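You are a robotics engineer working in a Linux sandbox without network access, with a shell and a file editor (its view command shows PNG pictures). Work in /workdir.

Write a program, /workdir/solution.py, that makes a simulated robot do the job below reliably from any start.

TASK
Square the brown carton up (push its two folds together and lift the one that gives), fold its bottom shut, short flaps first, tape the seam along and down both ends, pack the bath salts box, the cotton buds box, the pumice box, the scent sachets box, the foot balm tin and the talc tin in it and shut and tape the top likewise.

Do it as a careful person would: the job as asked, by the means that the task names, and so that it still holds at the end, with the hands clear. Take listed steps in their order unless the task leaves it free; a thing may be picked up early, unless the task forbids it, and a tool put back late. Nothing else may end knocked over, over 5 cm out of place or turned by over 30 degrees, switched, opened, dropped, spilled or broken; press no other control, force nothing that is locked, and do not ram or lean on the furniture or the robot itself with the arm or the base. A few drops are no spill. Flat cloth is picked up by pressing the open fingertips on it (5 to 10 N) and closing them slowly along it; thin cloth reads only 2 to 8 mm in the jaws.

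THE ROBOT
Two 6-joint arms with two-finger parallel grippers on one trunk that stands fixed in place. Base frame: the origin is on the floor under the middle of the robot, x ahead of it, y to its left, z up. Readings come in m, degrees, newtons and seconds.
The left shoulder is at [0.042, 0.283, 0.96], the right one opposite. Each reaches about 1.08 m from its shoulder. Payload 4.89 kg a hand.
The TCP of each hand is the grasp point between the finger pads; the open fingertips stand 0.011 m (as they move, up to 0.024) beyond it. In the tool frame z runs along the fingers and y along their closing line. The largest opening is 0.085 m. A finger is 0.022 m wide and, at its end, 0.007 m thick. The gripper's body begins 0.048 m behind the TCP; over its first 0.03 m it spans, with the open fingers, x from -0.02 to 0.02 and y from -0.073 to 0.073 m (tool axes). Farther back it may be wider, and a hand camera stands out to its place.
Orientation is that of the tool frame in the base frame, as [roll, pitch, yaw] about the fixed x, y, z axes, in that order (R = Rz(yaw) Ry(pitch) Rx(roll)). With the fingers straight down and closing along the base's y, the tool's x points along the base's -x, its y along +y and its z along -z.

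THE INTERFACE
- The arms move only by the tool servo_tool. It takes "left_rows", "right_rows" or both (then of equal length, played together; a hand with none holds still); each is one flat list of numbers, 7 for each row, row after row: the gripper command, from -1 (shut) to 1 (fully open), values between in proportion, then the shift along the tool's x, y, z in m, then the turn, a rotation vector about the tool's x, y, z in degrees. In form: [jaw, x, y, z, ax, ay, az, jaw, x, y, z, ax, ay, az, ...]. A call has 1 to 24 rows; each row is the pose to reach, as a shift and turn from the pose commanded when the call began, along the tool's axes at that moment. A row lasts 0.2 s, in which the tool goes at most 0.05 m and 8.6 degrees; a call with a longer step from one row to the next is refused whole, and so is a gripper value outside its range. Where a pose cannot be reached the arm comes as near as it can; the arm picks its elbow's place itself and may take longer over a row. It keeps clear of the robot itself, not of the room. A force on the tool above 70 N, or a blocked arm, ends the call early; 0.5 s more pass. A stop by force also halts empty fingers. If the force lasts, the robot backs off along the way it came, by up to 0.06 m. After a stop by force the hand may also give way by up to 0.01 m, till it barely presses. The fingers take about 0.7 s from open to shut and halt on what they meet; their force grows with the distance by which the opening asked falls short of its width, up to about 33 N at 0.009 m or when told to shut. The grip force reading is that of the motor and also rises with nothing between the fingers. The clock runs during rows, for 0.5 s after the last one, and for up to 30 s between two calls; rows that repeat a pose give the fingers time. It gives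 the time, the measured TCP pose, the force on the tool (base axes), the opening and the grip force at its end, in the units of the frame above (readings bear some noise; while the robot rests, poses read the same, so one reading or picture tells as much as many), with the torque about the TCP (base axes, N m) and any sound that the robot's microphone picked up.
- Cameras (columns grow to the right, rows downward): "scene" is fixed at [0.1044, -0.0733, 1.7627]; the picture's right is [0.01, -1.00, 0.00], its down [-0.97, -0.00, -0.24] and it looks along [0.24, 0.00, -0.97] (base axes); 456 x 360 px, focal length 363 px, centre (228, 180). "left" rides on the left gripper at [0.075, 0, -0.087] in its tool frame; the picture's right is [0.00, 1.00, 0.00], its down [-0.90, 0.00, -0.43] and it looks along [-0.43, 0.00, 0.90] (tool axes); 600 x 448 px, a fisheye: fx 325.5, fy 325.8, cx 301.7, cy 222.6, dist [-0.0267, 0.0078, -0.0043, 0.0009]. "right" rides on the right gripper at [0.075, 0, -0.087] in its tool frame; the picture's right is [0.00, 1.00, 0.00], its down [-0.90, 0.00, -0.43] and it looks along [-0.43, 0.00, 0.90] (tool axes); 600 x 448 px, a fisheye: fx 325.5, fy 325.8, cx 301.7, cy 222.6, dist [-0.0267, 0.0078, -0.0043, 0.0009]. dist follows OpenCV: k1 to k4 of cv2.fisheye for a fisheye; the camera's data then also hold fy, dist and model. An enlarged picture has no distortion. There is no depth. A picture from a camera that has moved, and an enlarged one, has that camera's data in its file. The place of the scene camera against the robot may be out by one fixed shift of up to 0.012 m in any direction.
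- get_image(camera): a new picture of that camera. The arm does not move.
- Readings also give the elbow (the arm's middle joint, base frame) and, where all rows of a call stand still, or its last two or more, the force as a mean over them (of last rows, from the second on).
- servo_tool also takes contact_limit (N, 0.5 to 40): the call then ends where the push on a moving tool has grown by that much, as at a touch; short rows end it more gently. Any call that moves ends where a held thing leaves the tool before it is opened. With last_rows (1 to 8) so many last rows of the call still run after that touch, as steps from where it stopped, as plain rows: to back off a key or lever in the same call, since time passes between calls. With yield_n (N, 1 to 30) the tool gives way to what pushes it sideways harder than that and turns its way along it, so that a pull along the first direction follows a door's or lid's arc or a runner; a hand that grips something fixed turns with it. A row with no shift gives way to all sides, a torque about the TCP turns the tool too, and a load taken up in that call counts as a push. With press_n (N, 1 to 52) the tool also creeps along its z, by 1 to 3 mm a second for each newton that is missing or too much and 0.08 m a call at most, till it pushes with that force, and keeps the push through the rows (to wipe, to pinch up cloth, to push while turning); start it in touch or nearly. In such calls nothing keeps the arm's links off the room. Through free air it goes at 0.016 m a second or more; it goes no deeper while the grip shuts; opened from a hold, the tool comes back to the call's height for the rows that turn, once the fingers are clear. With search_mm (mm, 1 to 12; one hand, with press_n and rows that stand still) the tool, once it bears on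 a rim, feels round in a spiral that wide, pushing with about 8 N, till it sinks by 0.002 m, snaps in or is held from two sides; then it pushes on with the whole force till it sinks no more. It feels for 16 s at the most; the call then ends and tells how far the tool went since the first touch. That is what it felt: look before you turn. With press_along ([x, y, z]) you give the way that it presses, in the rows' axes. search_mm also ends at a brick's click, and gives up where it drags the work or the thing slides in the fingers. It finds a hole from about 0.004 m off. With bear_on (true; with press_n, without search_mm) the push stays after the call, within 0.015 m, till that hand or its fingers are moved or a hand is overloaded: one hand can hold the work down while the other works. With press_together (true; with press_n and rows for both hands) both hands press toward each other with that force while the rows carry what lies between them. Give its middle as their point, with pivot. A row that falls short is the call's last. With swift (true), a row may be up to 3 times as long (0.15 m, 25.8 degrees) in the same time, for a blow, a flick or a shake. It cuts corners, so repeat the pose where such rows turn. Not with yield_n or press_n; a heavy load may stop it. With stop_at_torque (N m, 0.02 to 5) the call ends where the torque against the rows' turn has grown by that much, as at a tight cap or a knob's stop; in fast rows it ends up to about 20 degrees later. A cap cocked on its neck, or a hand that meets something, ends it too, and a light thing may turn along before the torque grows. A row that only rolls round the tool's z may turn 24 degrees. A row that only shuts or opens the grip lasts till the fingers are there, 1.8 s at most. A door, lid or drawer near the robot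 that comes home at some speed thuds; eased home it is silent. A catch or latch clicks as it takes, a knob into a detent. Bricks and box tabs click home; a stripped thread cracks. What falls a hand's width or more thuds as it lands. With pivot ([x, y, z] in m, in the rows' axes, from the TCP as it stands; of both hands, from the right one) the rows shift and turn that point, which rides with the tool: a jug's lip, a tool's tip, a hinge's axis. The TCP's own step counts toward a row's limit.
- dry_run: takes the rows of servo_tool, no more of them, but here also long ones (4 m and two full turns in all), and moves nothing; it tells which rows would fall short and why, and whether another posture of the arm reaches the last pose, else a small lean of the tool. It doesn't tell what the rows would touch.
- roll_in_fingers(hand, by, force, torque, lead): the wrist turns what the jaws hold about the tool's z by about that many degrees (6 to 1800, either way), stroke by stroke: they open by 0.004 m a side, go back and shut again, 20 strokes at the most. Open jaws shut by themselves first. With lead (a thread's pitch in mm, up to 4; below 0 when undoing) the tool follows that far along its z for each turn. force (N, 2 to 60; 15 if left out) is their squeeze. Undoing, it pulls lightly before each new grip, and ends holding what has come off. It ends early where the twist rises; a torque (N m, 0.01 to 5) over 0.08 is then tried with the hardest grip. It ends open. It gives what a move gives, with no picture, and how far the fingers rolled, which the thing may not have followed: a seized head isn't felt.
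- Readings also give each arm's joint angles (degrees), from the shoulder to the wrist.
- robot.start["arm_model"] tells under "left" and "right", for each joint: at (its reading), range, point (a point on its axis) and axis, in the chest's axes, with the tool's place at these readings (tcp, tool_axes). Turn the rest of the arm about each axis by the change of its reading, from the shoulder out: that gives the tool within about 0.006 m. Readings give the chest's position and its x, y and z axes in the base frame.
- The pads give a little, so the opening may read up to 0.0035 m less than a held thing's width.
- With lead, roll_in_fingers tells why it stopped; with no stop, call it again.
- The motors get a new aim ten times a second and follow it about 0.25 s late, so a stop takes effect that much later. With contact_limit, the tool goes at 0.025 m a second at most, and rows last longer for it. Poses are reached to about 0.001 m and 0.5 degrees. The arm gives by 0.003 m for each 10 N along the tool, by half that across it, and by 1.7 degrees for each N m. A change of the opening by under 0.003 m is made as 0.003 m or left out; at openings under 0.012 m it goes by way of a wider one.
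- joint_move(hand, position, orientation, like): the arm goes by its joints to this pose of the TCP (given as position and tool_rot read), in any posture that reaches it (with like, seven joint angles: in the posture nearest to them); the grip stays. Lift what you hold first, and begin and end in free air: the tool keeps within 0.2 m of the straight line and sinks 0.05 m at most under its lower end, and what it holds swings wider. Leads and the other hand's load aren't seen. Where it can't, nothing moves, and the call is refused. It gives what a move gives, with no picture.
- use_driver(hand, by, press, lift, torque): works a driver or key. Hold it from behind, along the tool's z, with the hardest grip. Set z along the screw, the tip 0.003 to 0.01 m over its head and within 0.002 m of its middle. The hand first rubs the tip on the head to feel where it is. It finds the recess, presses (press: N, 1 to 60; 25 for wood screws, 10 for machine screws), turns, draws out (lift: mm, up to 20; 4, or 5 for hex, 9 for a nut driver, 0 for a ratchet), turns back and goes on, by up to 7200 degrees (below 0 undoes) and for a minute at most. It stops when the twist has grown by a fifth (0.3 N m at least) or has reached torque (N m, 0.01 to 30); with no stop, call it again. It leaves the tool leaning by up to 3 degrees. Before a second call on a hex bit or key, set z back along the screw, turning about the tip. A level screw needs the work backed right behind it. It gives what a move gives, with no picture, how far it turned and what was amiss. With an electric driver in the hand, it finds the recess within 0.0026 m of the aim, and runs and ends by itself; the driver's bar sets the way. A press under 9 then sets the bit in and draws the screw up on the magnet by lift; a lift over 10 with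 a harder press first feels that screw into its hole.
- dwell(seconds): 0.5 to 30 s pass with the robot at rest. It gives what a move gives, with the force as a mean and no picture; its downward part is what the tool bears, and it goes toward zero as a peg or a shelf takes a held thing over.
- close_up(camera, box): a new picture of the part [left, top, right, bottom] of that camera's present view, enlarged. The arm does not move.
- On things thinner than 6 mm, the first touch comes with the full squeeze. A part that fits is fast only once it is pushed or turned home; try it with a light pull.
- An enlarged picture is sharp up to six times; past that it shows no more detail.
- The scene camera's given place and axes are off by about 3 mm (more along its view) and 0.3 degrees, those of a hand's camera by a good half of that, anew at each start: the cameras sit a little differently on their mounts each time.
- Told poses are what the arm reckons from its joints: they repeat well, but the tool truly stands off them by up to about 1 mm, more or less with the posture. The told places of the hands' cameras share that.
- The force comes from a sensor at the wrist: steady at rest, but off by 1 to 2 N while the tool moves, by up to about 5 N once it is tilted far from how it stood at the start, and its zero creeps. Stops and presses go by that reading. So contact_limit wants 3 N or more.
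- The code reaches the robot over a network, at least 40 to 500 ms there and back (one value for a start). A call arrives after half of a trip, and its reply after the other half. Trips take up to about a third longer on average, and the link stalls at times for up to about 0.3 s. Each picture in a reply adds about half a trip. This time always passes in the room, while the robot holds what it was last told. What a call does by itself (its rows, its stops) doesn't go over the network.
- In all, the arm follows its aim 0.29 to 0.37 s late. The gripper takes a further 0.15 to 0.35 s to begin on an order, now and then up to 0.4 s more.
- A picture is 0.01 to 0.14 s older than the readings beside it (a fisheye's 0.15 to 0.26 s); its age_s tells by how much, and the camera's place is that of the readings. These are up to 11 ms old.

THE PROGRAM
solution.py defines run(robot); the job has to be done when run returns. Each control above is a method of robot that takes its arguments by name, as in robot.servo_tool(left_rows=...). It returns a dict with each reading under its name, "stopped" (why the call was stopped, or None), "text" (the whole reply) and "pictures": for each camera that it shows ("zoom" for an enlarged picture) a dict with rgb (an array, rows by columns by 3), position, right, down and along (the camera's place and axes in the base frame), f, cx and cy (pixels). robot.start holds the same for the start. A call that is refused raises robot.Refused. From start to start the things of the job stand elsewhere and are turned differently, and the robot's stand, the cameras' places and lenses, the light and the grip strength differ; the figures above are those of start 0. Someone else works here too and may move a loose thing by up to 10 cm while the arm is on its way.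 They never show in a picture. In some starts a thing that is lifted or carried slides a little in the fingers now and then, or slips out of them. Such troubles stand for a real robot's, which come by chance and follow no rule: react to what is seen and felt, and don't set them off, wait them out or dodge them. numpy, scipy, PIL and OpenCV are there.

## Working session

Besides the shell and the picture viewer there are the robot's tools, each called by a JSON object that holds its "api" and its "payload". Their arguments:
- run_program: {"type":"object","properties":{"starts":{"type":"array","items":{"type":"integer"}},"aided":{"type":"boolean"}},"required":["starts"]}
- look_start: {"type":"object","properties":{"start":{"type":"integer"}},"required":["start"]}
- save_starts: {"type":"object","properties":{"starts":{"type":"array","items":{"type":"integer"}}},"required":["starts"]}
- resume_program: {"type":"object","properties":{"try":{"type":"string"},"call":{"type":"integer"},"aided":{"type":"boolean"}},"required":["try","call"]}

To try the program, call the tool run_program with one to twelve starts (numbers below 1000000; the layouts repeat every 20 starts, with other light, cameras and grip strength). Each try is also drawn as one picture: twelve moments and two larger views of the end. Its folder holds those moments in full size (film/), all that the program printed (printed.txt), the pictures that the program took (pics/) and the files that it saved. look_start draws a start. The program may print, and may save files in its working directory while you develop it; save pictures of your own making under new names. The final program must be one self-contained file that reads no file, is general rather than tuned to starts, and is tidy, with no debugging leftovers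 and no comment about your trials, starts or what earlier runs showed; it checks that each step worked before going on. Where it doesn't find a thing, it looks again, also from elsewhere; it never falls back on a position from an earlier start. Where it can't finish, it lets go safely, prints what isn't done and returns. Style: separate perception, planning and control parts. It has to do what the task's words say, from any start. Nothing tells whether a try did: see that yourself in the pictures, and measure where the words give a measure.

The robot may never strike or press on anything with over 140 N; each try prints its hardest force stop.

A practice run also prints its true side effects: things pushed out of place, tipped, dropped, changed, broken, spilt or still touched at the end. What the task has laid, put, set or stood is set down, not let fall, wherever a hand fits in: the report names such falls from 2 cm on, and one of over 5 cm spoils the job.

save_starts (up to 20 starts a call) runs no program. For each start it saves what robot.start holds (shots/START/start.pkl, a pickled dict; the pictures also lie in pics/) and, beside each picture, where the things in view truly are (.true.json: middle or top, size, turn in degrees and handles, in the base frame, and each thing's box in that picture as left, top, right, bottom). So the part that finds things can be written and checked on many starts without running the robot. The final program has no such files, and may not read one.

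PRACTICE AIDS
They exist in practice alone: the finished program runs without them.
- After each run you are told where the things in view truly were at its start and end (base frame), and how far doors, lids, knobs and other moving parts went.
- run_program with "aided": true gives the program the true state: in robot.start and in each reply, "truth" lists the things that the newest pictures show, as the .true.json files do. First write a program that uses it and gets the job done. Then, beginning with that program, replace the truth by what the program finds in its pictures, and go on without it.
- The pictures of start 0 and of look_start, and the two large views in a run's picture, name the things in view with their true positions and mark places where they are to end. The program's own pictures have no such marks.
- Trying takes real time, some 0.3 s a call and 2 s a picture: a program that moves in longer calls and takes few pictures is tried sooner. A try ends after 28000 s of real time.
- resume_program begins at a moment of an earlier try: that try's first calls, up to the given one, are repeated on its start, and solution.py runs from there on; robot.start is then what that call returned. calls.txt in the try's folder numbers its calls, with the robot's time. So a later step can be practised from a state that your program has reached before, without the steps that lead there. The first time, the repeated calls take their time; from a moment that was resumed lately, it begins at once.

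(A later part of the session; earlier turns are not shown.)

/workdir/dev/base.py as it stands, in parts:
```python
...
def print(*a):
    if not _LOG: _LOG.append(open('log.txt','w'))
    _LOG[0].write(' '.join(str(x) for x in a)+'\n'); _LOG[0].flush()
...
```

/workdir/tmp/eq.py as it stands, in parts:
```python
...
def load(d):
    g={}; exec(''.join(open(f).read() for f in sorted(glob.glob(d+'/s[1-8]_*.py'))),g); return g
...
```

```bash
cd /workdir && cat src/s8_job.py
```

```text
# ======================================================================================
# Control: looking
# ======================================================================================

CARTON, TRIES = "carton", 3
MOVED = 0.014   # shift from which a thing counts as moved
WITHIN_REACH = pose((0.6, 0.1, BOARD_Z))        # the middle of the area that both arms can work in


class Scene:
    """What is known of the things, and the looking that keeps it up to date."""

    def __init__(self, rig):
        self.rig, self.board, self.carton = rig, None, None
        self.doubts = []        # the states in which the carton was before moves whose outcome is not yet seen
        self.frames = {}        # of the rigid things that lie on the board
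        self.places = {}        # where they lay at first
        self.casts = {}         # of the cameras' colours
        self.camera_error = 0 * Z       # of the scene camera's place

    def boxes(self, *without):
        """What the arms must keep off; till the board is found, that is all the space where the work may lie."""
        if self.board is None:
            return [Box(pose((0.8, 0, BOARD_Z)), np.array([0.6, 1.0, 0.28]))]
        boxes = [box for name, frame in self.frames.items() if name not in without for box in rigid_boxes(name, frame)]
        if self.carton and CARTON not in without:
            boxes += [carton.box() for carton in (self.carton, *self.doubts)]
        return behind(self.board, self.places.values()) + boxes

    def nearer_hand(self, frame):
        return "left" if (np.linalg.inv(self.board) @ frame)[1, 3] > 0 else "right"

    def expect(self, carton):
        self.carton, self.doubts = carton, self.doubts + [self.carton]

    def view(self, camera):
        """A new picture, balanced once the board is known. A camera's first one gives its cast, on the bare board."""
        view = self.rig.view(camera)
        view.origin -= self.camera_error * (camera == "scene")
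        if self.board is not None:
            if camera not in self.casts:
                bare, = self.sifted([view], None)
                bare.balance(self.board, (0, 0), 0.16)
                self.casts[camera] = bare.tint
            view.balance(self.board, self.casts[camera], 0.07)
        return view

    def look(self, targets, distance, used, facing=None):
        """Pictures of a point for each hand, from directions that are not yet in used."""
        goals = dict.fromkeys(HANDS, PARKED)
        for hand, target in targets.items():
            other = Arm(OTHER[hand], goals[OTHER[hand]][None], MOST_OPEN)
            face = facing[hand] if facing else Z
            joints = self.rig.joints(hand)
            goals[hand], sight = viewpoint(hand, joints, target, face, distance, used, self.boxes(), other)
            used.append(sight)
        self.rig.travel(goals, self.boxes(), dict.fromkeys(targets, MOST_OPEN))
        return [self.view(hand) for hand in targets]

    def survey(self):
        """Find the board and everything on it."""
        self.board, self.frames, self.casts = None, {}, {}
        self.rig.play([{hand: moved(key, max(0.0, 1.12 - key.tool[2, 3]) * Z) for hand, key in self.rig.aim.items()}])
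        self.rig.travel(dict.fromkeys(HANDS, PARKED), self.boxes())
        flat, self.board = self.overlook()
        self.frames[FLAT] = flat
        views = self.scan([])
        likely = around(self.board, acrosses=(-0.08, -0.04, 0, 0.04, 0.08))
        self.board = find_rigid(views, BOARD_FACES, DARK, likely).thing
        for name in RIGID:
            found = search(self.sifted(views, name), self.board, name)
            self.frames[name] = found.thing
            if found.support < SURE:
                self.locate(name)
        self.places = dict(self.frames)
        error = flat[:3, 3] - self.frames[FLAT][:3, 3]
        self.camera_error = error * (np.linalg.norm(error) < 0.025)

    def overlook(self):
        """The rough frames of the flat carton and of the board, as seen from above or else by the hands."""
        halves, used = {hand: apply(WITHIN_REACH, [0.15 * SIDE[hand] * Y])[0] for hand in HANDS}, []
        for attempt in range(TRIES):
            views = self.look(halves, 0.65, used) if attempt else [self.rig.view("scene")]
            flat = search_flat(views, WITHIN_REACH, (0.45, 0.65))
            board = find_board(views, flat.thing)
            if flat.support > SURE and board.support > SURE / 2:
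                return flat.thing, board.thing
        raise Setback("the flat carton and its board are not to be seen")

    def scan(self, used):
        """Pictures of both halves of the board."""
        ends = {hand: apply(self.board, [0.27 * SIDE[hand] * Y])[0] for hand in HANDS}
        return self.look(ends, 0.42, used) + self.look(ends, 0.42, used)

    def inspect(self, name, frame, used):
        """Look closely for a rigid thing at a likely place. Gives the pictures, if it is found."""
        target = frame[:3, 3]
        if name == FLAT:
            views = self.look(dict.fromkeys(HANDS, target), 0.42, used)
        else:
            hand = self.nearer_hand(frame)
            views = self.look({hand: target}, 0.36, used) + self.look({hand: target}, 0.36, used)
        found = self.seek(name, views, True)
        if found.support < SURE:
            return None
        self.frames[name] = giving_fold_ahead(views, found.thing) if name == FLAT else found.thing
        return views

    def locate(self, name):
        """Find a rigid thing where it was last seen, or else anywhere on the board."""
        used = []
        for attempt in range(TRIES):
            likely = self.seek(name, self.scan(used), True).thing if attempt else self.frames[name]
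            views = self.inspect(name, likely, used[-2:])
            if views:
                return self.review(views)
        raise Setback(f"the {name} is not to be seen")

    def sifted(self, views, name):
        """The pictures without the other things, which could hide this one or be taken for it."""
        faces = [apply(frame, block) for other, frame in self.frames.items() if other != name
                 for block in RIGID[other].blocks]
        faces += [self.carton.faces()] if self.carton else []
        return [view.without(np.concatenate(faces)) for view in views] if name != FLAT else views

    def near(self, name, views):
        """A rigid thing, fitted from where it is thought to be."""
        frame = self.frames[name]
        return find_rigid(self.sifted(views, name), rigid_faces(name, frame), RIGID[name].colour, [frame])

    def seek(self, name, views, fallen=False):
        """A rigid thing, there or anywhere else."""
        return best_of(self.near(name, views), search(self.sifted(views, name), self.board, name, fallen))

    def review(self, views):
        """Have a close look at any thing that seems in some pictures to have been moved."""
        for name in [name for name in self.frames if name != FLAT]:
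            near = self.near(name, views)
            found = self.seek(name, views) if near.merit < 0 else near
            if found.support > CERTAIN and found.merit > 0.15 and apart(self.frames[name], found.thing)[0] > MOVED:
                self.inspect(name, found.thing, [])

    def take_stock(self, *without):
        """Look for the carton, and for each thing that is not seen in its place."""
        if self.carton:
            self.locate_carton()
        views = self.scan([])
        for name in [name for name in self.frames if name not in without]:
            if self.near(name, views).support < SURE:
                with suppress(Setback):
                    self.locate(name)

    def confirm(self, name, camera):
        """Check that a thing still lies there; a hand that hovers over it refines its place."""
        found = self.near(name, [self.view(camera)])
        if found.support < SURE or apart(self.frames[name], found.thing)[0] > MOVED:
            return False
        if camera in HANDS:
            self.frames[name] = found.thing
        return True

    def locate_carton(self):
        """Find the opened carton, which is as expected or else still as it was before. Gives the pictures."""
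        used = []
        for wide in (False, True, True):
            views = self.look(dict.fromkeys(HANDS, self.carton.frame()[:3, 3]), 0.42 + 0.06 * wide, used)
            found = best_of(*(find_carton(views, carton, wide) for carton in (self.carton, *self.doubts)), lead=0.7)
            if found.support > SURE:
                self.carton, self.doubts = found.thing, []
                self.review(views)
                return views
        raise Setback("the carton is not to be seen as it should be")

    def confirm_carton(self):
        """Check, with the hands about to touch it, that the carton still stands there and fits nowhere else better."""
        views = [self.view(camera) for camera in ("scene", *HANDS)]
        found = best_of(find_carton(views, self.carton), find_carton(views, self.carton, True), lead=0.5)
        if found.support < SURE / 2 or apart(self.carton.frame(), found.thing.frame())[0] > MOVED:
            raise Setback("the carton has moved")

    def taped(self, views):
        """Whether the tape is seen on the seam and on both ends, in some pictures or in new ones."""
        mouth, used = self.carton.mouth(), []
        ends = {hand: -SIDE[hand] * mouth[:3, 0] for hand in HANDS}
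        for _ in range(2):
            views = views + self.look({hand: mouth[:3, 3] + 0.07 * end for hand, end in ends.items()}, 0.34, used, ends)
            if min(tape_seen(views, self.carton)) > 0.9:
                return True
        return False


# ======================================================================================
# Control: the job
# ======================================================================================

CLASP_FORCE, HOLD_FORCE, START_FORCE, TOP_FORCE, END_FORCE = 15.0, 24.0, 5.5, 6.5, 5.0
DRAG_FORCE = {FLAT: 7.0, GUN: 15.0}
ASIDE = (-0.002, -0.007, 0.003)     # the roller's aim beside the seam, strip by strip, as it tends to run off it
AJAR = 48       # long flaps that were pressed shut and let go
FLAT_SKEW, USUAL_SKEW = 88, 22      # of the flat carton and of the opened one
MOST_SKEW = 34                      # that a clasp takes out
Held = namedtuple("Held", "name hand put_back")


class Job:
    def __init__(self, robot):
        self.rig = Rig(robot)
        self.scene = Scene(self.rig)
        self.gun_grip = self.gauge = self.held = None
        self.homes = {}         # where the gun belongs, till it is seen to be back there
        self.fallen = None      # what has slipped out of the fingers, till it is found and set right
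        self.misses = 0         # strips that have failed to cover the seam in hand
        self.packed = []

    def run(self):
        scene = self.scene
        steps = [("find the things", self.survey),
                 ("square the carton up", self.square),
                 ("turn its bottom up", lambda: self.turn(180, self.closing_steps())),
                 ("fold the bottom's short flaps", self.fold_short_flaps),
                 ("fold the bottom's long flaps", self.fold_long_flaps),
                 ("tape the bottom", self.tape),
                 ("put the tape gun back", lambda: self.set_right(GUN)),
                 ("turn the carton upright", lambda: self.turn(0, [self.packing_step()] + self.closing_steps())),
                 *[("pack the goods", self.pack_one)] * len(GOODS),
                 ("fold the top's short flaps", self.fold_short_flaps),
                 ("fold the top's long flaps", self.fold_long_flaps),
                 ("tape the top", self.tape),
                 ("put the tape gun back", lambda: self.set_right(GUN))]
        for index, (_, step) in enumerate(steps):
            trouble = self.attempt(step)
            if trouble:
                print(f"Stopped: {trouble}. Not done: " + "; ".join(dict(steps[index:])) + ".")
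                print("Not packed: " + (", ".join(self.waiting()) or "nothing") + ".")
                break
        self.fallen = None
        self.attempt(lambda: self.rig.travel(dict.fromkeys(HANDS, PARKED), scene.boxes()))

    def attempt(self, step):
        """Do a step, getting clear and looking anew after each setback. Gives the last trouble, if it failed."""
        trouble = None
        for _ in range(TRIES + 1):
            try:
                self.empty_hands()
                if trouble and self.scene.places:
                    self.scene.take_stock(self.fallen)
                if self.fallen:
                    self.set_right(self.fallen)
                return step()
            except (Setback, ValueError, self.rig.robot.Refused) as setback:
                trouble = str(setback)
                self.get_clear()
        return trouble

    def get_clear(self):
        """Take the hands off the work: first the one that holds something, while the other may keep the carton down."""
        rig = self.rig
        rig.settle(*HANDS)
        for hand in sorted(HANDS, key=lambda hand: rig.loads[hand] is None) * 3:
            balls = rig.arm(hand).balls[:, FROM_ELBOW]
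            if min(box_gap(balls, self.scene.boxes()), level_room(balls)) < ENOUGH:
                shift = 0.08 * Z if rig.loads[hand] is not None else 0.05 * (Z - rig.tool(hand)[:3, 2])
                with suppress(Setback, rig.robot.Refused):
                    rig.back_off(hand, shift * rig.free_share(hand, shift))

    def empty_hands(self):
        """Put back what a hand holds; if it has slipped out, expect it under the hand."""
        held = self.held
        if held and self.rig.holds(held.hand):
            held.put_back()
        elif held:
            self.fallen = held.name
            self.scene.frames[held.name] = pose((*self.rig.tool(held.hand)[:2, 3], BOARD_Z)) @ RIGID[held.name].rests[0]
            self.let_go(MOST_OPEN)

    def set_right(self, name):
        """Find a thing and bring it to lie as it should, the gun where it was taken from."""
        scene, self.fallen = self.scene, name
        for _ in range(2 * TRIES):
            scene.locate(name)
            frame = scene.frames[name]
            if upright(frame) and np.less(apart(self.homes.get(name, frame), frame), (0.03, 18)).all():
                self.fallen = None
                self.homes.pop(name, None)
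                return
            if name == GUN and self.make_gun_room():
                self.take_gun()
                self.empty_hands()
            elif upright(frame):
                options = gun_options(self.gun_grip, frame)[:4]
                self.drag(GUN, plan_slide(frame, np.concatenate(GUN_BLOCKS), options, scene.board, scene.boxes(GUN)))
            else:
                self.tip_over(name, frame)
        raise Setback(f"the {name} does not come to lie as it should")

    def tip_over(self, name, frame):
        """Bring a thing that stands on edge back onto its underside."""
< truncated lines 298-425 >
...ar out of square, or first make room for that."""
        rig, scene = self.rig, self.scene
        flat, opened = scene.carton.flat(), 90 - scene.carton.skew
        option = squaring_option(self.fold_hands(flat), opened)
        if choose(flat, [option], scene.boxes(CARTON))[1] > 0:
            _, beside, *phases = self.approach(option, flat)
            self.come_beside(beside)
            return self.bend_up(flat, *phases)
        option = self.pick_option(flat, [shoving_option(self.fold_hands(flat)[0], opened)], CARTON)
        _, beside, push, leave = self.approach(option, flat)
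        self.come_beside(beside)
        rig.play(push, step=0.006, touch=8)
        rig.play(leave)
        scene.locate_carton()

    def fold_hands(self, flat):
        """The hand at the fold that gives, and the other."""
        return HANDS if (np.linalg.inv(self.scene.board) @ flat)[1, 0] > 0 else HANDS[::-1]

    def bend_up(self, flat, push, lift, lower, leave):
        """Push the folds together and lift the one that gives."""
        rig, scene, free = self.rig, self.scene, self.forces()
        rig.play(push, step=0.005, rest=2)
        if not scene.carton and self.squeeze(free) < 3:
            raise Setback("the folds are not between the hands")
        roll = -90 * int(SIDE[self.fold_hands(flat)[0]])
        scene.frames.pop(FLAT, None)
        scene.carton = scene.carton or Carton.lying(flat, roll, FLAT_SKEW)
        scene.expect(Carton.lying(flat, roll, USUAL_SKEW))
        rig.play(lift + lower)
        rig.play(leave, step=0.012)
        scene.locate_carton()

    def drag(self, name, shift):
        """Press on a thing and slide it over the board."""
        rig, frame = self.rig, self.scene.frames[name]
        option = self.pick_option(frame, drag_options(name, shift), name)
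        _, [touch], _, _ = self.approach(option, frame)
        hand, = option.bends
        free = rig.force(hand)
        rig.play([raised(touch, 0.008)], step=0.015)
        if not rig.play([raised(touch, -0.008)], step=0.002, touch=4):
            raise Setback(f"the {name} is not felt")
        rig.bear(hand, DRAG_FORCE[name] + free[2])
        rig.play([{hand: moved(rig.aim[hand], frame[:3, :3] @ shift)}], step=0.006, rest=1)
        self.scene.frames[name] = frame @ pose(shift)
        rig.back_off(hand, 0.04 * Z)

    def turn(self, roll, steps):
        """Roll the carton about its seam, a quarter at a time, toward a place that suits the coming steps."""
        scene = self.scene
        for _ in range(5):
            carton = scene.carton
            missing = (roll - carton.roll) % 360
            if not missing:
                return
            if carton.skew > MOST_SKEW:
                self.square_again()
                continue
            senses, plans = {90: (90,), 180: (90, -90), 270: (-90,)}[missing], []
            for sense in senses:
                end = carton._replace(roll=carton.roll + sense)
                coming = [self.turning_step(end, sense)] if missing == 180 else steps
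                plans.append(plan_carry(carton, end, coming, scene.board, scene.boxes(CARTON)))
            _, place, styles = max(plans, key=lambda plan: plan[0])
            if place:
                self.carry(place, styles)
            else:
                self.make_way([self.turning_step(carton, senses[0])])
        raise Setback("there is no room to turn the carton, or it does not stay turned")

    def carry(self, end, styles):
        """Clasp the carton by its end walls and set it down as end stands."""
        rig, scene, start = self.rig, self.scene, self.scene.carton
        count = int(max(abs(end.roll - start.roll) / 5, *np.divide(apart(start.frame(), end.frame()), (0.012, 4)))) + 1
        self.come_beside(self.approach(carry_option(start, end, styles), pose())[1])
        free, squeeze = self.forces(), 0.002
        for _ in range(7):
            _, _, hold, carry, lower, let_go, leave = carry_option(start, end, styles, squeeze, count).phases
            rig.play(hold, step=0.005, rest=2)
            missing = CLASP_FORCE - self.squeeze(free)
            if abs(missing) < 3:
                break
            squeeze += 0.0002 * missing
        else:
            raise Setback("the carton is not between the hands")
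        scene.expect(end)
        rig.play(carry)
        rig.play(lower, step=0.002)
        rig.play(let_go, step=0.006)
        rig.play(leave)
        scene.locate_carton()

    def fold_short_flaps(self):
        rig, scene = self.rig, self.scene
        self.make_way(self.closing_steps())
        carton, deepest = scene.carton, self.deepest_fold()
        option = short_flaps_option(-carton.skew if carton.roll % 360 else carton.skew, deepest)
        _, beside, fold, leave = self.approach(self.pick_option(carton.mouth(), [option], CARTON), carton.mouth())
        self.come_beside(beside)
        if rig.play(fold, touch=30):
            raise Setback("the short flaps jam")
        scene.expect(carton.folded(deepest * SPRING_BACK, 0)._replace(skew=0))
        rig.play(leave)
        scene.locate_carton()
        if not scene.carton.upper()[0]:
            raise Setback("the short flaps stand up again")

    def fold_long_flaps(self):
        rig, scene = self.rig, self.scene
        self.make_way(self.closing_steps()[1:])
        carton = scene.carton
        option = self.pick_option(carton.mouth(), LONG_FLAPS_OPTIONS, CARTON, own=solid(MOUTH))
        _, keep, pinch, fold, cross, push, let_go, press, _ = self.approach(option, carton.mouth())
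        scene.confirm_carton()
        if rig.play(keep, step=0.012, touch=35):
            raise Setback("the short flaps do not go down")
        rig.play(pinch, rest=4)
        jammed = rig.play(fold, step=0.01, touch=30) or rig.play(cross, step=0.02, rest=2)
        keeper, = press[0]
        free = rig.force(keeper)
        if (jammed or rig.play(push, step=0.01, touch=30) or rig.play(let_go, step=0.02)
                or rig.play(press, step=0.01, touch=35)):
            raise Setback("the long flaps jam")
        rig.bear(keeper, HOLD_FORCE + free[2])
        scene.expect(carton.folded(85, AJAR))
        rig.back_off(keeper, 0.08 * Z)
        scene.locate_carton()
        if not scene.carton.upper()[1]:
            raise Setback("the long flaps stand up again")

    def tape(self):
        """Lay a strip over the upper seam and see that it covers it; if not, the step's next try lays another."""
        scene = self.scene
        if scene.carton.upper()[1] < 90:
            self.set_right(GUN)
            self.fit_gun_grip(CARTON)
            self.make_way(self.closing_steps()[2:])
            frame = scene.carton.mouth() @ STROKE
            _, holders, braces = taping_parts(self.gun_grip)
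            holder, brace = (self.pick_option(frame, options, CARTON, GUN, own=solid(MOUTH))
                             for options in (holders, braces))
            self.take_gun()
            self.lay_strip(frame, holder, brace)
            self.empty_hands()
        views = scene.locate_carton()
        if scene.carton.upper()[1] < 90 or not scene.taped(views):
            scene.carton, self.misses = scene.carton.folded(85, AJAR), self.misses + 1
            raise Setback("the tape does not cover the seam and both ends")
        self.misses = 0

    def fit_gun_grip(self, *without):
        self.gun_grip, room = plan_gun_grip(self.gun_places(), self.scene.boxes(GUN, *without))
        return room

    def make_gun_room(self):
        """Shift the carton if it is in the way; tells whether the hand can now take the gun."""
        self.make_way([self.gun_step()])
        return self.fit_gun_grip() > 0

    def take_gun(self):
        """Take the gun by its handle and note how it sits in the fingers."""
        rig, scene = self.rig, self.scene
        option = self.pick_option(scene.frames[GUN], gun_options(self.gun_grip, scene.frames[GUN]), GUN)
        self.approach(option, scene.frames[GUN])
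        if not scene.confirm(GUN, "left"):
            raise Setback("the gun has moved")
        place = scene.frames[GUN]
        _, at, tip, lifted = (within(place, phase) for phase in option.phases)
        rig.play([{"left": moved(at[0]["left"], 0.03 * place[:3, 2])}], step=0.02)
        if rig.play(at, step=0.005, touch=8):
            raise Setback("something is in the way at the gun's handle")
        rig.grip("left", 0.0)
        view = View(rig.picture("left"))
        self.gauge = Gauge(view, rig.tool("left") @ self.gun_grip)
        if abs(rig.opening("left") - HANDLE_WIDTH) > 0.003 or self.gauge.slide(view)[0, 3] > MOVED:
            rig.grip("left", 0.055)
            raise Setback("the handle is not well in the fingers")
        home = self.homes.setdefault(GUN, place)
        self.take_up(GUN, "left", option.load, lambda: self.put_gun_down(filter(upright, (home, place))))
        rig.play(tip)
        rig.play(lifted, step=0.015)

    def gun_as_held(self):
        """The gun's frame in the hand, with any slide since it was taken."""
        return self.gun_grip @ self.gauge.slide(View(self.rig.picture("left")))

    def put_gun_down(self, places):
        """Lay the gun at the first of some places that the arm has room for."""
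        rig, scene = self.rig, self.scene
        ways = [(place, *choose(place, gun_options(grip, place), scene.boxes()))
                for grip, place in product((self.gun_as_held(), self.gun_grip), places)]
        place, option, _ = max(ways, key=lambda way: min(way[2], 0.001))
        _, _, tip, lifted = option.phases
        tip = within(place, [raised(row, 0.003) for row in tip[::-1]])
        self.approach(option._replace(phases=[lifted]), place)
        rig.play(tip[:1], step=0.015)
        rig.play(tip)
        self.put_down(0.055, 0.07)
        scene.frames[GUN] = place

    def hold_down(self, frame, key):
        """Bring the right hand down on the flaps and leave it pressing."""
        free = self.rig.force("right")
        if self.rig.play(within(frame, [{"right": key}]), step=0.012, touch=35):
            raise Setback("the flaps do not go down")
        self.rig.bear("right", HOLD_FORCE + free[2])

    def lay_strip(self, frame, holder, brace):
        """One strip, from low on the first end wall over the seam and down the other end wall."""
        rig, scene = self.rig, self.scene
        self.approach(holder, frame)
        roller = Roller(rig, frame @ pose(ASIDE[self.misses % len(ASIDE)] * Y), self.gun_as_held())
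        if np.greater(apart(self.gun_grip, roller.in_hand), (0.02, 9)).any():
            raise Setback("the gun has slid too far in the fingers")
        scene.confirm_carton()
        self.hold_down(frame, holder.style)
        roller.land(FIRST_WALL[0], START_FORCE * X)
        roller.press(FIRST_WALL, START_FORCE * X)
        roller.go(FIRST_CORNER)
        roller.land(EARLY_SEAM[0], -TOP_FORCE * Z)
        roller.press(EARLY_SEAM, -TOP_FORCE * Z)
        rig.back_off("right", 0.06 * Z)
        ready, shut = moved(brace.style, 0.05 * Z), scene.carton.folded(90, 90)
        rig.travel({"right": inverse("right", frame @ ready.tool, brace.bends["right"])},
                   scene.boxes(CARTON) + [shut.box()], {"right": ready.opening})
        self.hold_down(frame, brace.style)
        roller.press(LATE_SEAM, -TOP_FORCE * Z)
        roller.go(SECOND_CORNER[:1], rest=2)
        roller.in_hand = roller.in_hand @ pose(X * difference(roller.in_hand, self.gun_as_held())[0])
        roller.offset = roller.offset * X
        roller.go(SECOND_CORNER)
        roller.land(SECOND_WALL[0], -END_FORCE * X)
        roller.press(SECOND_WALL, -END_FORCE * X)
        roller.go(TEARING, touch=None)
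        scene.expect(shut)
        rig.back_off("right", 0.05 * Z)

    def packing_plan(self, name):
        scene = self.scene
        return plan_packing(name, scene.frames[name], scene.carton, self.packed, scene.boxes(CARTON, name))

    def pack_one(self):
        """Pack the next good that the fingers have room to take."""
        rig, scene = self.rig, self.scene
        self.make_way([self.packing_step()])
        name = max(self.waiting(),
                   key=lambda name: (min(self.packing_plan(name)[2], 0.004), abs(slot(name, self.packed).side)))
        place, between = self.take_good(name), not slot(name, self.packed).side
        hand, = place.bends
        phases = self.approach(place, scene.carton.frame())
        ready, low, over, _ = (moved(row[hand], opening=rig.aim[hand].opening) for [row] in phases)
        scene.confirm_carton()
        for shift in np.outer((0, 0.006, -0.006), scene.carton.frame()[:3, 0]):
            rig.play([{hand: moved(ready, shift + (rig.aim[hand].tool - ready.tool)[2, 3] * Z)}], step=0.005)
            rig.play([{hand: moved(low, shift)}], step=0.005, touch=5)
            short = (rig.aim[hand].tool - low.tool)[2, 3]
            if short < 0.005:
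                break
            rig.back_off(hand, HOVER * Z)
        else:
            raise Setback(f"the {name} does not go down into the carton")
        rig.play([{hand: moved(over, shift * between + 3 * short * Z)}], step=0.003, touch=5)
        if not rig.holds(hand):
            raise Setback(f"the {name} has slipped out of the fingers")
        self.put_down(GOODS[name].size[1] + 0.008, (ready.tool - low.tool)[2, 3])
        self.packed.append(name)

    def take_good(self, name):
        """Pick a good up; gives the option for placing it."""
        rig, scene, (_, width, height) = self.rig, self.scene, GOODS[name].size
        for _ in range(TRIES):
            pick, place, room = self.packing_plan(name)
            if room <= 0:
                raise Setback(f"there is no room to take the {name}")
            hand, = pick.bends
            self.approach(pick, scene.frames[name])
            if scene.confirm(name, hand):
                break
            self.set_right(name)
        else:
            raise Setback(f"the {name} does not stay in its place")
        home = scene.frames[name]
        ready, [at], _ = (within(home, phase) for phase in pick.phases)
        rig.play(ready + [raised(at, height)], step=0.02)
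        if rig.play([at], step=0.005, touch=6):
            raise Setback(f"something is in the way at the {name}")
        rig.grip(hand, width - 0.004)
        if not rig.holds(hand):
            rig.grip(hand, at[hand].opening)
            raise Setback(f"the {name} is not in the fingers")

        def put_back():
            self.approach(pick, home)
            rig.play([{hand: moved(at[hand], HOVER * Z, rig.aim[hand].opening)}], step=0.005, touch=5)
            self.put_down(at[hand].opening, 0.07)
            scene.frames[name] = home

        self.take_up(name, hand, carried(np.linalg.inv(pick.style.tool), good_balls(name)), put_back)
        rig.play([{hand: moved(rig.aim[hand], 0.07 * Z)}], step=0.015)
        return place


def run(robot):
    Job(robot).run()
```

```bash
cd /workdir && sed -n 296,428p src/s8_job.py
```

```text
    def tip_over(self, name, frame):
        """Bring a thing that stands on edge back onto its underside."""
        rig, scene, hand = self.rig, self.scene, self.scene.nearer_hand(frame)
        landed = apply(tipping(name, frame, 90) @ frame, np.concatenate(RIGID[name].blocks))
        shift = plan_slide(pose(), landed, tipping_options(name, frame, hand), scene.board, scene.boxes(name))
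        option = self.pick_option(pose(), tipping_options(name, frame, hand, shift), name)
        _, beside, pinch, tip, let_go, leave = self.approach(option, pose())
        if rig.play(beside, step=0.01, touch=6) or rig.play(pinch, rest=4) or rig.play(tip, step=0.01, touch=20):
            raise Setback(f"something is in the way at the {name}")
        rig.play(let_go, rest=3)
        rig.play(leave, step=0.01)

    # ---- Common moves

    def pick_option(self, frame, options, *handled, own=None):
        """The best option, given that the hands may come near the things that are handled."""
        option, room = choose(frame, options, self.scene.boxes(*handled), own)
        if room <= 0:
            raise Setback("the arms have no room")
        return option

    def approach(self, option, frame):
        """Travel to an option's first row, with an idle hand out of the way. Gives its phases in the base frame."""
        openings = {hand: key.opening for hand, key in option.phases[0][0].items()}
        goals = {**dict.fromkeys(HANDS, PARKED), **first_joints(option, frame)}
        self.rig.travel(goals, self.scene.boxes(), openings, self.scene.board)
        return [within(frame, phase) for phase in option.phases]

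    def come_beside(self, rows):
        if self.rig.play(rows, step=0.005, rest=2, touch=8):
            raise Setback("something is in the way beside the carton")
        self.scene.confirm_carton()

    def forces(self):
        return {hand: self.rig.force(hand) for hand in HANDS}

    def squeeze(self, free):
        """How hard the hands push toward each other, given what they read in free air."""
        inward = unit(self.rig.tool("right")[:3, 3] - self.rig.tool("left")[:3, 3])
        return np.mean([SIDE[hand] * (free[hand] - self.rig.force(hand)) @ inward for hand in HANDS])

    def take_up(self, name, hand, load, put_back):
        del self.scene.frames[name]
        self.held = Held(name, hand, put_back)
        self.rig.loads[hand], self.rig.on_edge = load, name == GUN

    def let_go(self, opening):
        hand, self.held = self.held.hand, None
        self.rig.loads[hand], self.rig.on_edge = None, False
        self.rig.grip(hand, opening)

    def put_down(self, opening, rise):
        """Lower what is held till it is felt to stand, let go and rise."""
        rig, hand = self.rig, self.held.hand
        rig.play([{hand: moved(rig.aim[hand], -2 * HOVER * Z)}], step=0.002, touch=3.5)
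        self.let_go(opening)
        rig.play([{hand: moved(rig.aim[hand], rise * Z)}], step=0.02)

    # ---- What the coming steps need

    def deepest_fold(self):
        """How far the short flaps can be bent in, so that they spring back no more than need be."""
        return 112 if self.packed else 142

    def closing_steps(self):
        boxes = self.scene.boxes(CARTON, *(GOODS if self.scene.carton.bottom[1] else ()))
        return [Step(MOUTH, [[short_flaps_option(0, self.deepest_fold())]], boxes),
                Step(MOUTH, [LONG_FLAPS_OPTIONS], boxes),
                Step(MOUTH @ STROKE, taping_parts(self.gun_grip), boxes, self.gun_step().spaces)]

    def gun_places(self):
        return [self.scene.frames[GUN], *self.homes.values()]

    def gun_step(self):
        spaces = [box for place in self.gun_places() for box in gun_hand_spaces(place) + rigid_boxes(GUN, place)]
        return Step(pose(), [], [], spaces)

    def waiting(self):
        return [name for name in GOODS if name not in self.packed]

    def packing_step(self):
        waiting = self.waiting()
        elbow_room = [Box(box.frame, box.half + (0.08, 0.08, 0))
                      for name in waiting for box in rigid_boxes(name, self.scene.frames[name])]
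        parts = [place_options(name, "right", self.packed + waiting[:index]) for index, name in enumerate(waiting)]
        return Step(pose(), parts, self.scene.boxes(CARTON), elbow_room)

    def turning_step(self, carton, sense):
        end = carton._replace(roll=carton.roll + sense)
        parts = [[carry_option(carton, end, {hand: style}) for style in clasp_styles(carton, sense, hand)]
                 for hand in HANDS]
        return Step(np.linalg.inv(carton.frame()), parts, self.scene.boxes(CARTON))

    def make_way(self, steps):
        """Shift the carton if the first of the coming steps lacks room where it stands."""
        carton, scene = self.scene.carton, self.scene
        room = step_room([carton], steps[0])[0]
        if room < ENOUGH:
            least = max(0.0, room + 0.003)
            _, place, styles = plan_carry(carton, carton, steps, scene.board, scene.boxes(CARTON), least)
            if place:
                self.carry(place, styles)

    # ---- The steps

    def survey(self):
        self.scene.survey()
        self.fit_gun_grip(FLAT)

    def square(self):
        """Slide the flat carton to where both hands fit beside it, and open it."""
        scene = self.scene
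        if scene.carton:
            return
        for attempt in range(TRIES + 1):
            scene.locate(FLAT)
            flat = scene.frames[FLAT]
            option = squaring_option(self.fold_hands(flat))
            shift = plan_slide(flat, FLAT_FACES, [option], scene.board, scene.boxes(FLAT))
            roomy = choose(flat, [option], scene.boxes(FLAT))[1] >= ENOUGH
            if roomy or attempt == TRIES or np.abs(shift).max() < 0.005:
                break
            self.drag(FLAT, shift)
        _, beside, *phases = self.approach(self.pick_option(flat, [option], FLAT), flat)
        if self.rig.play(beside, step=0.005, rest=2, touch=6) or not scene.confirm(FLAT, "scene"):
            raise Setback("the flat carton has moved")
        self.bend_up(flat, *phases)

    def square_again(self):
        """Bend up a carton that lies far out of square, or first make room for that."""
        rig, scene = self.rig, self.scene
        flat, opened = scene.carton.flat(), 90 - scene.carton.skew
        option = squaring_option(self.fold_hands(flat), opened)
```

```bash
cd /workdir && cat src/s7_rig.py; sed -n 60,100p runs/060_start82/log.txt | cut -c1-300
```

```text
# ======================================================================================
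# Control: the robot
# ======================================================================================

ROW_SHIFT, ROW_TURN, ROWS_A_CALL = 0.04, 8.0, 24


class Rig:
    """The robot's controls in terms of keys, with its latest readings."""

    def __init__(self, robot):
        self.robot, self.reading = robot, robot.start
        self.loads, self.on_edge = dict.fromkeys(HANDS), False
        self.aim = {hand: Key(self.tool(hand), self.opening(hand)) for hand in HANDS}

    def tool(self, hand):
        axes = Rotation.from_euler("xyz", self.reading[hand + "_tool_rot"], degrees=True).as_matrix()
        return pose(self.reading[hand + "_position"], axes)

    def joints(self, hand):
        return np.delete(self.reading[hand + "_joint angles"], 2)

    def force(self, hand):
        return np.array(self.reading[hand + "_ft_force"])

    def opening(self, hand):
        return min(self.reading[hand + "_opening"], MOST_OPEN)

    def holds(self, hand):
        return self.reading[hand + "_grasp_force"] > 6 and self.opening(hand) > 0.012

    def arm(self, hand):
        return Arm(hand, self.joints(hand)[None], self.opening(hand), self.loads[hand])

    def free_share(self, hand, shift):
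        """How much of a shift a hand can make before its arm comes too near to the other."""
        shares = np.linspace(0, 1, 11)
        tools = np.array([pose(share * shift) for share in shares]) @ self.tool(hand)
        joints = inverse(hand, tools, np.sign(self.joints(hand)[4]))
        gaps = Arm(hand, joints, self.opening(hand), self.loads[hand]).gap(self.arm(OTHER[hand]))
        return shares[np.argmin(np.append(gaps >= min(gaps[0], 0) - 0.002, False)) - 1]

    def settle(self, *hands):
        """Take the poses as read for the commanded ones."""
        for hand in hands:
            self.aim[hand] = Key(self.tool(hand), self.aim[hand].opening)

    def send(self, rows, **limits):
        """One call. Gives why it ended early, if so."""
        def numbers(start, key):
            return [2 * key.opening / MOST_OPEN - 1, *np.concatenate(difference(start.tool, key.tool))]

        lists = {hand + "_rows": [float(value) for row in rows for value in numbers(self.aim[hand], row[hand])]
                 for hand in rows[0]}
        self.reading = self.robot.servo_tool(**lists, **limits)
        self.aim.update(rows[-1])
        stop = self.reading["stopped"] or ("out of reach" if "hand out of reach" in self.reading["text"] else None)
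        if stop:
            self.settle(*HANDS)
        return stop

    def paced(self, rows, step, rest):
        """Fill in rows so that none is longer than step, and add some at rest."""
        state = {hand: self.aim[hand] for hand in HANDS if any(hand in row for row in rows)}
        filled = []
        for row in rows:
            row = {**state, **row}
            count = max(max(np.divide(apart(state[hand].tool, row[hand].tool), (step, ROW_TURN))) for hand in row)
            filled += [{hand: Key(blend(state[hand].tool, row[hand].tool, share), row[hand].opening) for hand in row}
                       for share in np.linspace(0, 1, int(count) + 2)[1:]]
            state = row
        return filled + [state] * rest

    def play(self, rows, step=ROW_SHIFT, rest=0, touch=None):
        """Go through rows. With touch, end where the hands meet that force, and tell if they did."""
        limits = {"contact_limit": touch} if touch else {}
        waiting = self.paced(rows, step, rest)
        while waiting:
            sent, waiting = waiting[:ROWS_A_CALL], waiting[ROWS_A_CALL:]
            stop = self.send(sent, **limits)
            if not stop:
                continue
            lost = re.search(r"row (\d+) \((\w+) hand\): the held thing left", stop)
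            if lost and self.loads[lost[2]] is None:        # a hand that only pressed on something left it
                waiting = self.paced(sent[int(lost[1]) - 1:] + waiting, step, 0)
            elif touch and "changed" in stop:
                return True
            else:
                raise (OutOfReach if "out of reach" in self.reading["text"] else Setback)(stop)
        return False

    def grip(self, hand, opening):
        self.play([{hand: moved(self.aim[hand], opening=opening)}], rest=3)

    def bear(self, hand, force):
        """Press down with a hand and leave it pressing; force is as the wrist reads it."""
        along = (self.aim[hand].tool[:3, :3].T @ -Z).tolist()
        self.send([{hand: self.aim[hand]}] * 12, press_n=float(force), press_along=along, bear_on=True)
        self.settle(hand)

    def back_off(self, hand, shift):
        """Take a hand out of touch; empty fingers open a little as they go."""
        self.settle(hand)
        opening = min(self.aim[hand].opening + 0.005 * (self.loads[hand] is None), MOST_OPEN)
        loose = moved(self.aim[hand], opening=opening)
        self.play([{hand: loose}] * 2 + [{hand: moved(loose, shift)}], step=0.02, rest=2)
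        self.settle(hand)

    def travel(self, goals, boxes, openings=None, board=None):
        """Go through free air to joint angles; a hand that holds something keeps its grip."""
        openings = {hand: key.opening if self.loads[hand] is not None else (openings or {}).get(hand, key.opening)
                    for hand, key in self.aim.items()}
        widths = {hand: max(openings[hand], self.opening(hand)) for hand in HANDS}
        for _ in range(5):
            start = np.array([self.joints(hand) for hand in HANDS])
            goal = np.array([goals.get(hand, self.joints(hand)) for hand in HANDS])
            path = Router(start, goal, widths, self.loads, self.on_edge, boxes, board).route()
            if self.follow(path, {hand: openings[hand] for hand in goals}):
                return self.settle(*goals)
        raise Setback("the arms do not follow their route")

    def follow(self, path, openings):
        """Run along a path of postures; tell whether the joints kept to it."""
        tools = {hand: forward(hand, path[:, HANDS.index(hand)])[0] for hand in openings}
        marks = [0]
        for index in range(1, len(path)):
            beyond = min(index + 1, len(path) - 1)
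            lengths = [np.divide(apart(way[marks[-1]], way[beyond]), (ROW_SHIFT, ROW_TURN)).max()
                       for way in tools.values()]
            if index == beyond or max(lengths + [span(path[marks[-1]], path[beyond]).max() / 0.08]) > 1:
                marks.append(index)
        # A wrist may miss its way through the straight posture, so a call ends soon after that.
        crossed = 3 + np.flatnonzero(np.diff(np.sign(path[marks, :, 4]), axis=0).any(-1))
        for part in (leg[first:first + ROWS_A_CALL - 4] for leg in np.split(marks[1:], crossed)
                     for first in range(0, len(leg), ROWS_A_CALL - 4)):
            rows = [{hand: Key(tools[hand][index], openings[hand]) for hand in tools} for index in part]
            try:
                self.play(rows, step=1.2 * ROW_SHIFT, rest=2 * (part[-1] == marks[-1]))
            except OutOfReach:
                return False
            if span(path[part[-1]], [self.joints(hand) for hand in HANDS]).max() > 0.09:
                return False
        return True

    def picture(self, camera):
        return self.robot.get_image(camera=camera)["pictures"][camera]

    def view(self, camera):
        return View(self.picture(camera), np.concatenate([self.arm(hand).balls[0] for hand in HANDS]))


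class Roller:
    """Guides the roller of the held gun by feel. Places are given as along, height and slope in a stroke's frame."""

    def __init__(self, rig, frame, in_hand):
        self.rig, self.frame, self.in_hand = rig, frame, in_hand
        self.offset = 0 * Z     # how far the faces lie from where they were thought to be
        self.free = None        # what the wrist reads just off the face

    def go(self, places, push=0 * Z, rest=0, touch=15):
        """Go through places, as far past each as the push takes."""
        rows = within(self.frame @ pose(self.offset), [rolling(self.in_hand, *place, push) for place in places])
        if self.rig.play(rows, 0.01, rest, touch):
            raise Setback("the roller catches")
        if self.rig.opening("left") > HANDLE_WIDTH + 0.003:
            raise Setback("the gun turns in the fingers")

    def land(self, place, push):
        """Come up to a face, not quite in touch."""
        self.offset = self.offset - 0.006 * unit(push)
        self.go([place], rest=3)
        self.free, self.offset = self.rig.force("left"), self.offset + 0.003 * unit(push)

    def press(self, places, push):
        """Roll along a face, setting the push right at each place."""
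        way, force = unit(push), np.linalg.norm(push)
        for place in places:
            for _ in range(8):
                self.go([place], push, rest=3)
                missing = force - (self.free - self.rig.force("left")) @ self.frame[:3, :3] @ way
                pried = self.rig.opening("left") > HANDLE_WIDTH + 0.0007
                if -2 < missing < 1.2 + pried:
                    break
                self.offset = self.offset + way * np.clip(missing * way @ gun_give(place[2]) @ way, -0.003, 0.003)
            else:
                raise Setback("the roller does not meet the carton")


75 220 fold_long_flaps l z954 e4.6 F[-0.3 -1.4  9.3] T[-0.1  0.7  0.3] o40.7 g1
76 224 fold_long_flaps bear z946 F[-2.4 -1.1 24.4] T[-0.5  0.4  0.3]
77 227 fold_long_flaps/back_off l z1015 e11.2 F[-0.2  0.1 -0.2] T[ 0.  -0.2 -0.1] o45.3 g0
82 244 find_carton sup 0.76 merit 3.17 [605.7 110.4] yaw -124.6 skew 0.0 roll -180 [0 0] [85 48] moved [ -4.3 -10.2] |  c[607.5 112.  874. ] dir 55.4 c[607.5 112.  874. ] dir 144.9 kBf=51 kw=91 fBf=51 lBf=88 lw=89 rBf=88 rtf=-0 rw=89 (0.0s)
82 244 find_carton sup 0.52 merit 1.34 [605.7 110.6] yaw -125.0 skew 0.0 roll -180 [0 0] [80  0] moved [ -4.3 -10. ] |  c[607.5 112.  874. ] dir 55.4 c[607.5 112.  874. ] dir 144.9 kBf=51 kw=91 fBf=51 lBf=88 lw=89 rBf=88 rtf=-0 rw=89 (0.0s)
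82 244 search sup 0.45 merit 0.10 up 1.00 bath salts box [1078.4  215.8] 136.4 err [594.4 482.8] -4.6 (0.2s)
82 244 === STEP 5
87 258 near sup 0.80 tape gun [901.1 327.1] -47.8 err [-2.9 -1.9] -0.8
87 258 search sup 0.80 merit 2.10 up 1.00 tape gun [901.1 327.1] -47.8 err [-2.9 -1.9] -0.8 (1.1s)
89 263 near sup 0.85 tape gun [899.6 329.9] -47.3 err [-4.4  0.9] -0.3
90 266 tape/take_gun l z807 e0.6 F[0.1 0.1 0. ] T[0.  0.1 0.1] o55.2 g0
91 268 tape/take_gun l z777 e0.5 F[ 0.1 -0.2  0.1] T[0.2 0.1 0.1] o55.2 g0
92 271 tape/take_gun/grip l z777 e0.4 F[ 0.9  0.1 -0.2] T[0.2 0.7 0.4] o22.1 g34
93 271 gauge du -0.0 dw -0.0 true du 3.9 dw -1.3
94 276 tape/take_gun l z832 e0.7 F[-4.4  2.6 -4. ] T[-1.8  0.   5.1] o22.1 g34
95 278 tape/take_gun l z902 e0.9 F[-4.5  2.6 -4.3] T[-2.3 -0.1  5.3] o22.1 g34
96 282   MSG heard: thud, thud, thud
96 282   MSG stopped in row 9 (left hand): the held thing left the tool; the commanded pose is now the measured one
96 282 SETBACK <run_path>.Setback: stopped in row 9 (left hand): the held thing left the tool; the commanded pose is now the measured one ['tape', 'lay_strip', 'approach', 'travel', 'follow', 'follow', 'play', 'play']
97 285 empty_hands/let_go/grip l z1032 e0.4 F[-5.9  3.2 -0.3] T[-0.7 -0.5  7.1] o85.0 g0
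100 288 find_carton sup 0.63 merit 1.95 [607.6 114.8] yaw -124.9 skew 0.0 roll -180 [0 0] [85 48] moved [1.9 4.3] |  c[607.5 112.  874. ] dir 55.4 c[607.5 112.  874. ] dir 144.9 kBf=51 kw=91 fBf=51 lBf=88 ltf=0 lw=89 rBf=88 rtf=-0 rw=89 (0.0s)
100 288 search sup 0.60 merit 0.19 up 1.00 tape gun [ 198.4 -146.4] 123.2 err [-704.6 -503.4] -59.8 (0.6s)
108 307 near sup 0.85 bath salts box [ 485.4 -266.7] 141.2 err [1.4 0.3] 0.2
108 307 near sup 0.80 cotton buds box [ 564.9 -156. ] 47.8 err [0.9 2. ] 2.8
108 307 near sup 0.76 pumice box [ 415.1 -164.8] 44.6 err [1.1 1.2] -0.4
108 307 near sup 0.87 scent sachets box [492.3 -89.3] 46.2 err [2.3 0.7] 1.2
108 307 near sup 0.89 foot balm tin [330.9 -45.9] 1.8 err [2.9 1.1] -78.2
108 307 near sup 0.87 talc tin [381.5  26.7] -0.8 err [0.5 1.7] -13.8
112 319 near sup 0.00 tape gun [811.2 201.7] 0.0 err [ -91.8 -155.3] -3.0
112 319 search sup 0.31 merit -0.03 up 0.00 tape gun [964.4 139.8] 120.7 err [  61.4 -217.2] -62.3 (2.0s)
118 332 near sup 0.00 tape gun [811.2 201.7] 0.0 err [ -91.8 -155.3] -3.0
118 332 search sup 0.32 merit -0.03 up 0.00 tape gun [ 552.  -313.4] -151.6 err [-351.  -670.4] 25.4 (3.2s)
123 350 near sup 0.00 tape gun [811.2 201.7] 0.0 err [ -91.8 -155.3] -3.0
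123 350 search sup 0.43 merit 0.15 up 0.00 tape gun [ 440.9 -238.4] -111.6 err [-462.1 -595.4] 65.4 (2.2s)
132 375 near sup 0.00 tape gun [811.2 201.7] 0.0 err [ -91.8 -155.3] -3.0
132 375 search sup 0.38 merit 0.23 up 0.00 tape gun [ 702.5 -182.9] 77.0 err [-200.5 -539.9] 74.0 (3.5s)
138 396 near sup 0.00 tape gun [811.2 201.7] 0.0 err [ -91.8 -155.3] -3.0
138 396 search sup 0.54 merit 0.38 up 0.00 tape gun [438.5 -75.9] 126.8 err [-464.5 -432.9] -56.2 (1.3s)
138 396 SETBACK <run_path>.Setback: the tape gun is not to be seen ['set_right', 'locate']
141 402 find_carton sup 0.68 merit 2.40 [608.5 115. ] yaw -124.6 skew 0.0 roll -180 [0 0] [85 48] moved [0.9 0.2] |  c[607.5 112.  874. ] dir 55.4 c[607.5 112.  874. ] dir 144.9 kBf=51 ktf=2 kw=91 fBf=51 lBf=88 lw=89 rBf=88 rtf=-0 rw=89 (0.1s)
141 402 search sup 0.32 merit -0.01 up 1.00 tape gun [ 669.4 -264.1] 28.4 err [-233.6 -621.1] 25.4 (0.8s)
```

```bash
cd /workdir && cat > tmp/where.py <<'E'
import pickle,glob,sys
run=sys.argv[1]
for f in sorted(glob.glob(f'runs/{run}/v*.pkl')):
    n=int(f[-8:-4])
    if not int(sys.argv[2])<=n<=int(sys.argv[3]): continue
    d=pickle.load(open(f,'rb'))
    t=d.get('truth') if isinstance(d,dict) else None
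    if t is None:
        print(n,type(d), list(d)[:10] if isinstance(d,dict) else len(d)); continue
    items = t if isinstance(t,list) else t.values()
    for it in items:
        if 'gun' in str(it.get('name','')): print(n,{k:v for k,v in it.items() if k!='box'})
E
python3 tmp/where.py 060_start82 80 230 | cut -c1-330
```

```text
85 {'name': 'red tape gun', 'centre': [0.904, 0.329, 0.777], 'size': [0.307, 0.125, 0.058], 'yaw': -47.0, 'tilt': 0, 'foot_top_z': [0.748, 0.806], 'handles': [[0.827, 0.385, 0.777]]}
87 {'name': 'red tape gun', 'centre': [0.904, 0.329, 0.777], 'size': [0.307, 0.125, 0.058], 'yaw': -47.0, 'tilt': 0, 'foot_top_z': [0.748, 0.806], 'handles': [[0.827, 0.385, 0.777]]}
89 {'name': 'red tape gun', 'centre': [0.904, 0.329, 0.777], 'size': [0.307, 0.125, 0.058], 'yaw': -47.0, 'tilt': 0, 'foot_top_z': [0.748, 0.806], 'handles': [[0.827, 0.385, 0.777]]}
93 {'name': 'red tape gun', 'centre': [0.903, 0.327, 0.777], 'size': [0.307, 0.125, 0.058], 'yaw': -47.0, 'tilt': 0, 'foot_top_z': [0.748, 0.806], 'handles': [[0.826, 0.384, 0.777]]}
```

```bash
cd /workdir && ls runs/060_start82/pics | grep png | tr '\n' ' '; cat tmp/mont.py; python3 - <<'E'
import pickle
for n in (93,99,100,102,103):
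    try:
        d=pickle.load(open(f'/workdir/runs/060_start82/v{n:04d}.pkl','rb'))
        print(n,[ (t['name'],t['centre']) for t in d['truth']])
    except Exception as e: print(n,e)
E
```

```text
000_left.png 000_right.png 000_scene.png 004_scene.png 007_left.png 008_right.png 011_left.png 012_right.png 016_left.png 017_right.png 032_left.png 033_right.png 037_scene.png 048_left.png 049_right.png 054_scene.png 055_left.png 056_right.png 068_left.png 069_right.png 073_scene.png 074_left.png 075_right.png 082_left.png 083_right.png 088_scene.png 089_left.png 090_right.png 107_left.png 108_right.png 111_left.png 114_left.png 116_left.png 120_left.png 127_left.png 128_right.png 131_left.png 132_right.png 136_left.png 137_right.png 140_left.png 142_left.png 144_left.png 145_right.png 148_left.png 149_right.png 151_right.png 155_right.png 159_left.png 160_right.png 164_left.png 165_right.png 169_right.png 172_right.png 174_left.png 175_right.png 177_left.png 178_right.png 181_left.png 182_right.png 184_left.png 190_left.png 193_left.png 194_right.png 196_left.png 197_right.png 202_right.png 204_right.png 206_left.png 207_right.png 211_left.png 212_right.png 214_right.png 216_right.png 218_left.png 219_right.png 222_left.png 223_right.png 226_left.png 227_right.png 229_left.png 234_left.png 237_left.png 238_right.png 240_left.png 241_right.png 246_right.png 248_right.png 250_left.png 251_right.png 254_left.png 255_right.png 258_right.png 260_right.png import sys,glob,cv2,numpy as np
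d,a,b=sys.argv[1],int(sys.argv[2]),int(sys.argv[3]); w=int(sys.argv[4]) if len(sys.argv)>4 else 250
fs=[f for f in sorted(glob.glob('runs/%s/pics/*.png'%d)) if a<=int(f.split('/')[-1].split('_')[0])<=b]
t=[]
for f in fs:
    im=cv2.resize(cv2.imread(f),(w,w*3//4),interpolation=cv2.INTER_AREA); cv2.putText(im,f.split('/')[-1][:-4],(2,12),0,0.45,(0,255,255),1); t.append(im)
n=2000//w
while len(t)%n: t.append(0*t[0])
cv2.imwrite('tmp/m2.png',np.vstack([np.hstack(t[i:i+n]) for i in range(0,len(t),n)])); print(len(fs))
93 [('brown carton', [0.545, 0.156, 0.874]), ('bath salts box', [0.484, -0.267, 0.766]), ('cotton buds box', [0.564, -0.158, 0.764]), ('pumice box', [0.414, -0.166, 0.762]), ('scent sachets box', [0.49, -0.09, 0.763]), ('foot balm tin', [0.328, -0.047, 0.763]), ('talc tin', [0.381, 0.025, 0.767]), ('red tape gun', [0.903, 0.327, 0.777]), ('brown carton left top flap', [0.671, 0.204, 0.79]), ('brown carton left bottom flap', [0.649, 0.173, 0.923]), ('packing board', [0.672, 0.099, 0.744]), ('brown carton back top flap', [0.669, 0.068, 0.786]), ('brown carton back wall', [0.67, 0.068, 0.874]), ('brown carton back bottom flap', [0.646, 0.085, 0.949]), ('brown carton front bottom flap', [0.569, 0.14, 0.949]), ('brown carton right bottom flap', [0.566, 0.051, 0.923])]
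99 [('brown carton', [0.545, 0.156, 0.874]), ('bath salts box', [0.484, -0.267, 0.766]), ('cotton buds box', [0.564, -0.158, 0.764]), ('pumice box', [0.414, -0.166, 0.762]), ('scent sachets box', [0.49, -0.09, 0.763]), ('foot balm tin', [0.328, -0.047, 0.763]), ('talc tin', [0.381, 0.025, 0.767]), ('brown carton left bottom flap', [0.649, 0.173, 0.923]), ('brown carton back bottom flap', [0.646, 0.085, 0.949]), ('brown carton right bottom flap', [0.566, 0.051, 0.923]), ('brown carton left wall', [0.671, 0.204, 0.874]), ('brown carton front bottom flap', [0.569, 0.14, 0.949]), ('brown carton right wall', [0.544, 0.02, 0.874]), ('brown carton back wall', [0.67, 0.068, 0.874]), ('brown carton left top flap', [0.671, 0.204, 0.79]), ('brown carton right top flap', [0.544, 0.02, 0.79])]
100 [('brown carton', [0.545, 0.156, 0.874]), ('bath salts box', [0.484, -0.267, 0.766]), ('cotton buds box', [0.564, -0.158, 0.764]), ('pumice box', [0.414, -0.166, 0.762]), ('scent sachets box', [0.49, -0.09, 0.763]), ('foot balm tin', [0.328, -0.047, 0.763]), ('talc tin', [0.381, 0.025, 0.767]), ('brown carton left bottom flap', [0.649, 0.173, 0.923]), ('brown carton back bottom flap', [0.646, 0.085, 0.949]), ('brown carton right bottom flap', [0.566, 0.051, 0.923]), ('brown carton left wall', [0.671, 0.204, 0.874]), ('brown carton front bottom flap', [0.569, 0.14, 0.949]), ('brown carton right wall', [0.544, 0.02, 0.874]), ('brown carton back wall', [0.67, 0.068, 0.874]), ('brown carton left top flap', [0.671, 0.204, 0.79]), ('brown carton right top flap', [0.544, 0.02, 0.79])]
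102 'centre'
103 'centre'
```

```bash
cd /workdir && python3 tmp/mont.py 060_start82 120 150 400
```

```text
13
```

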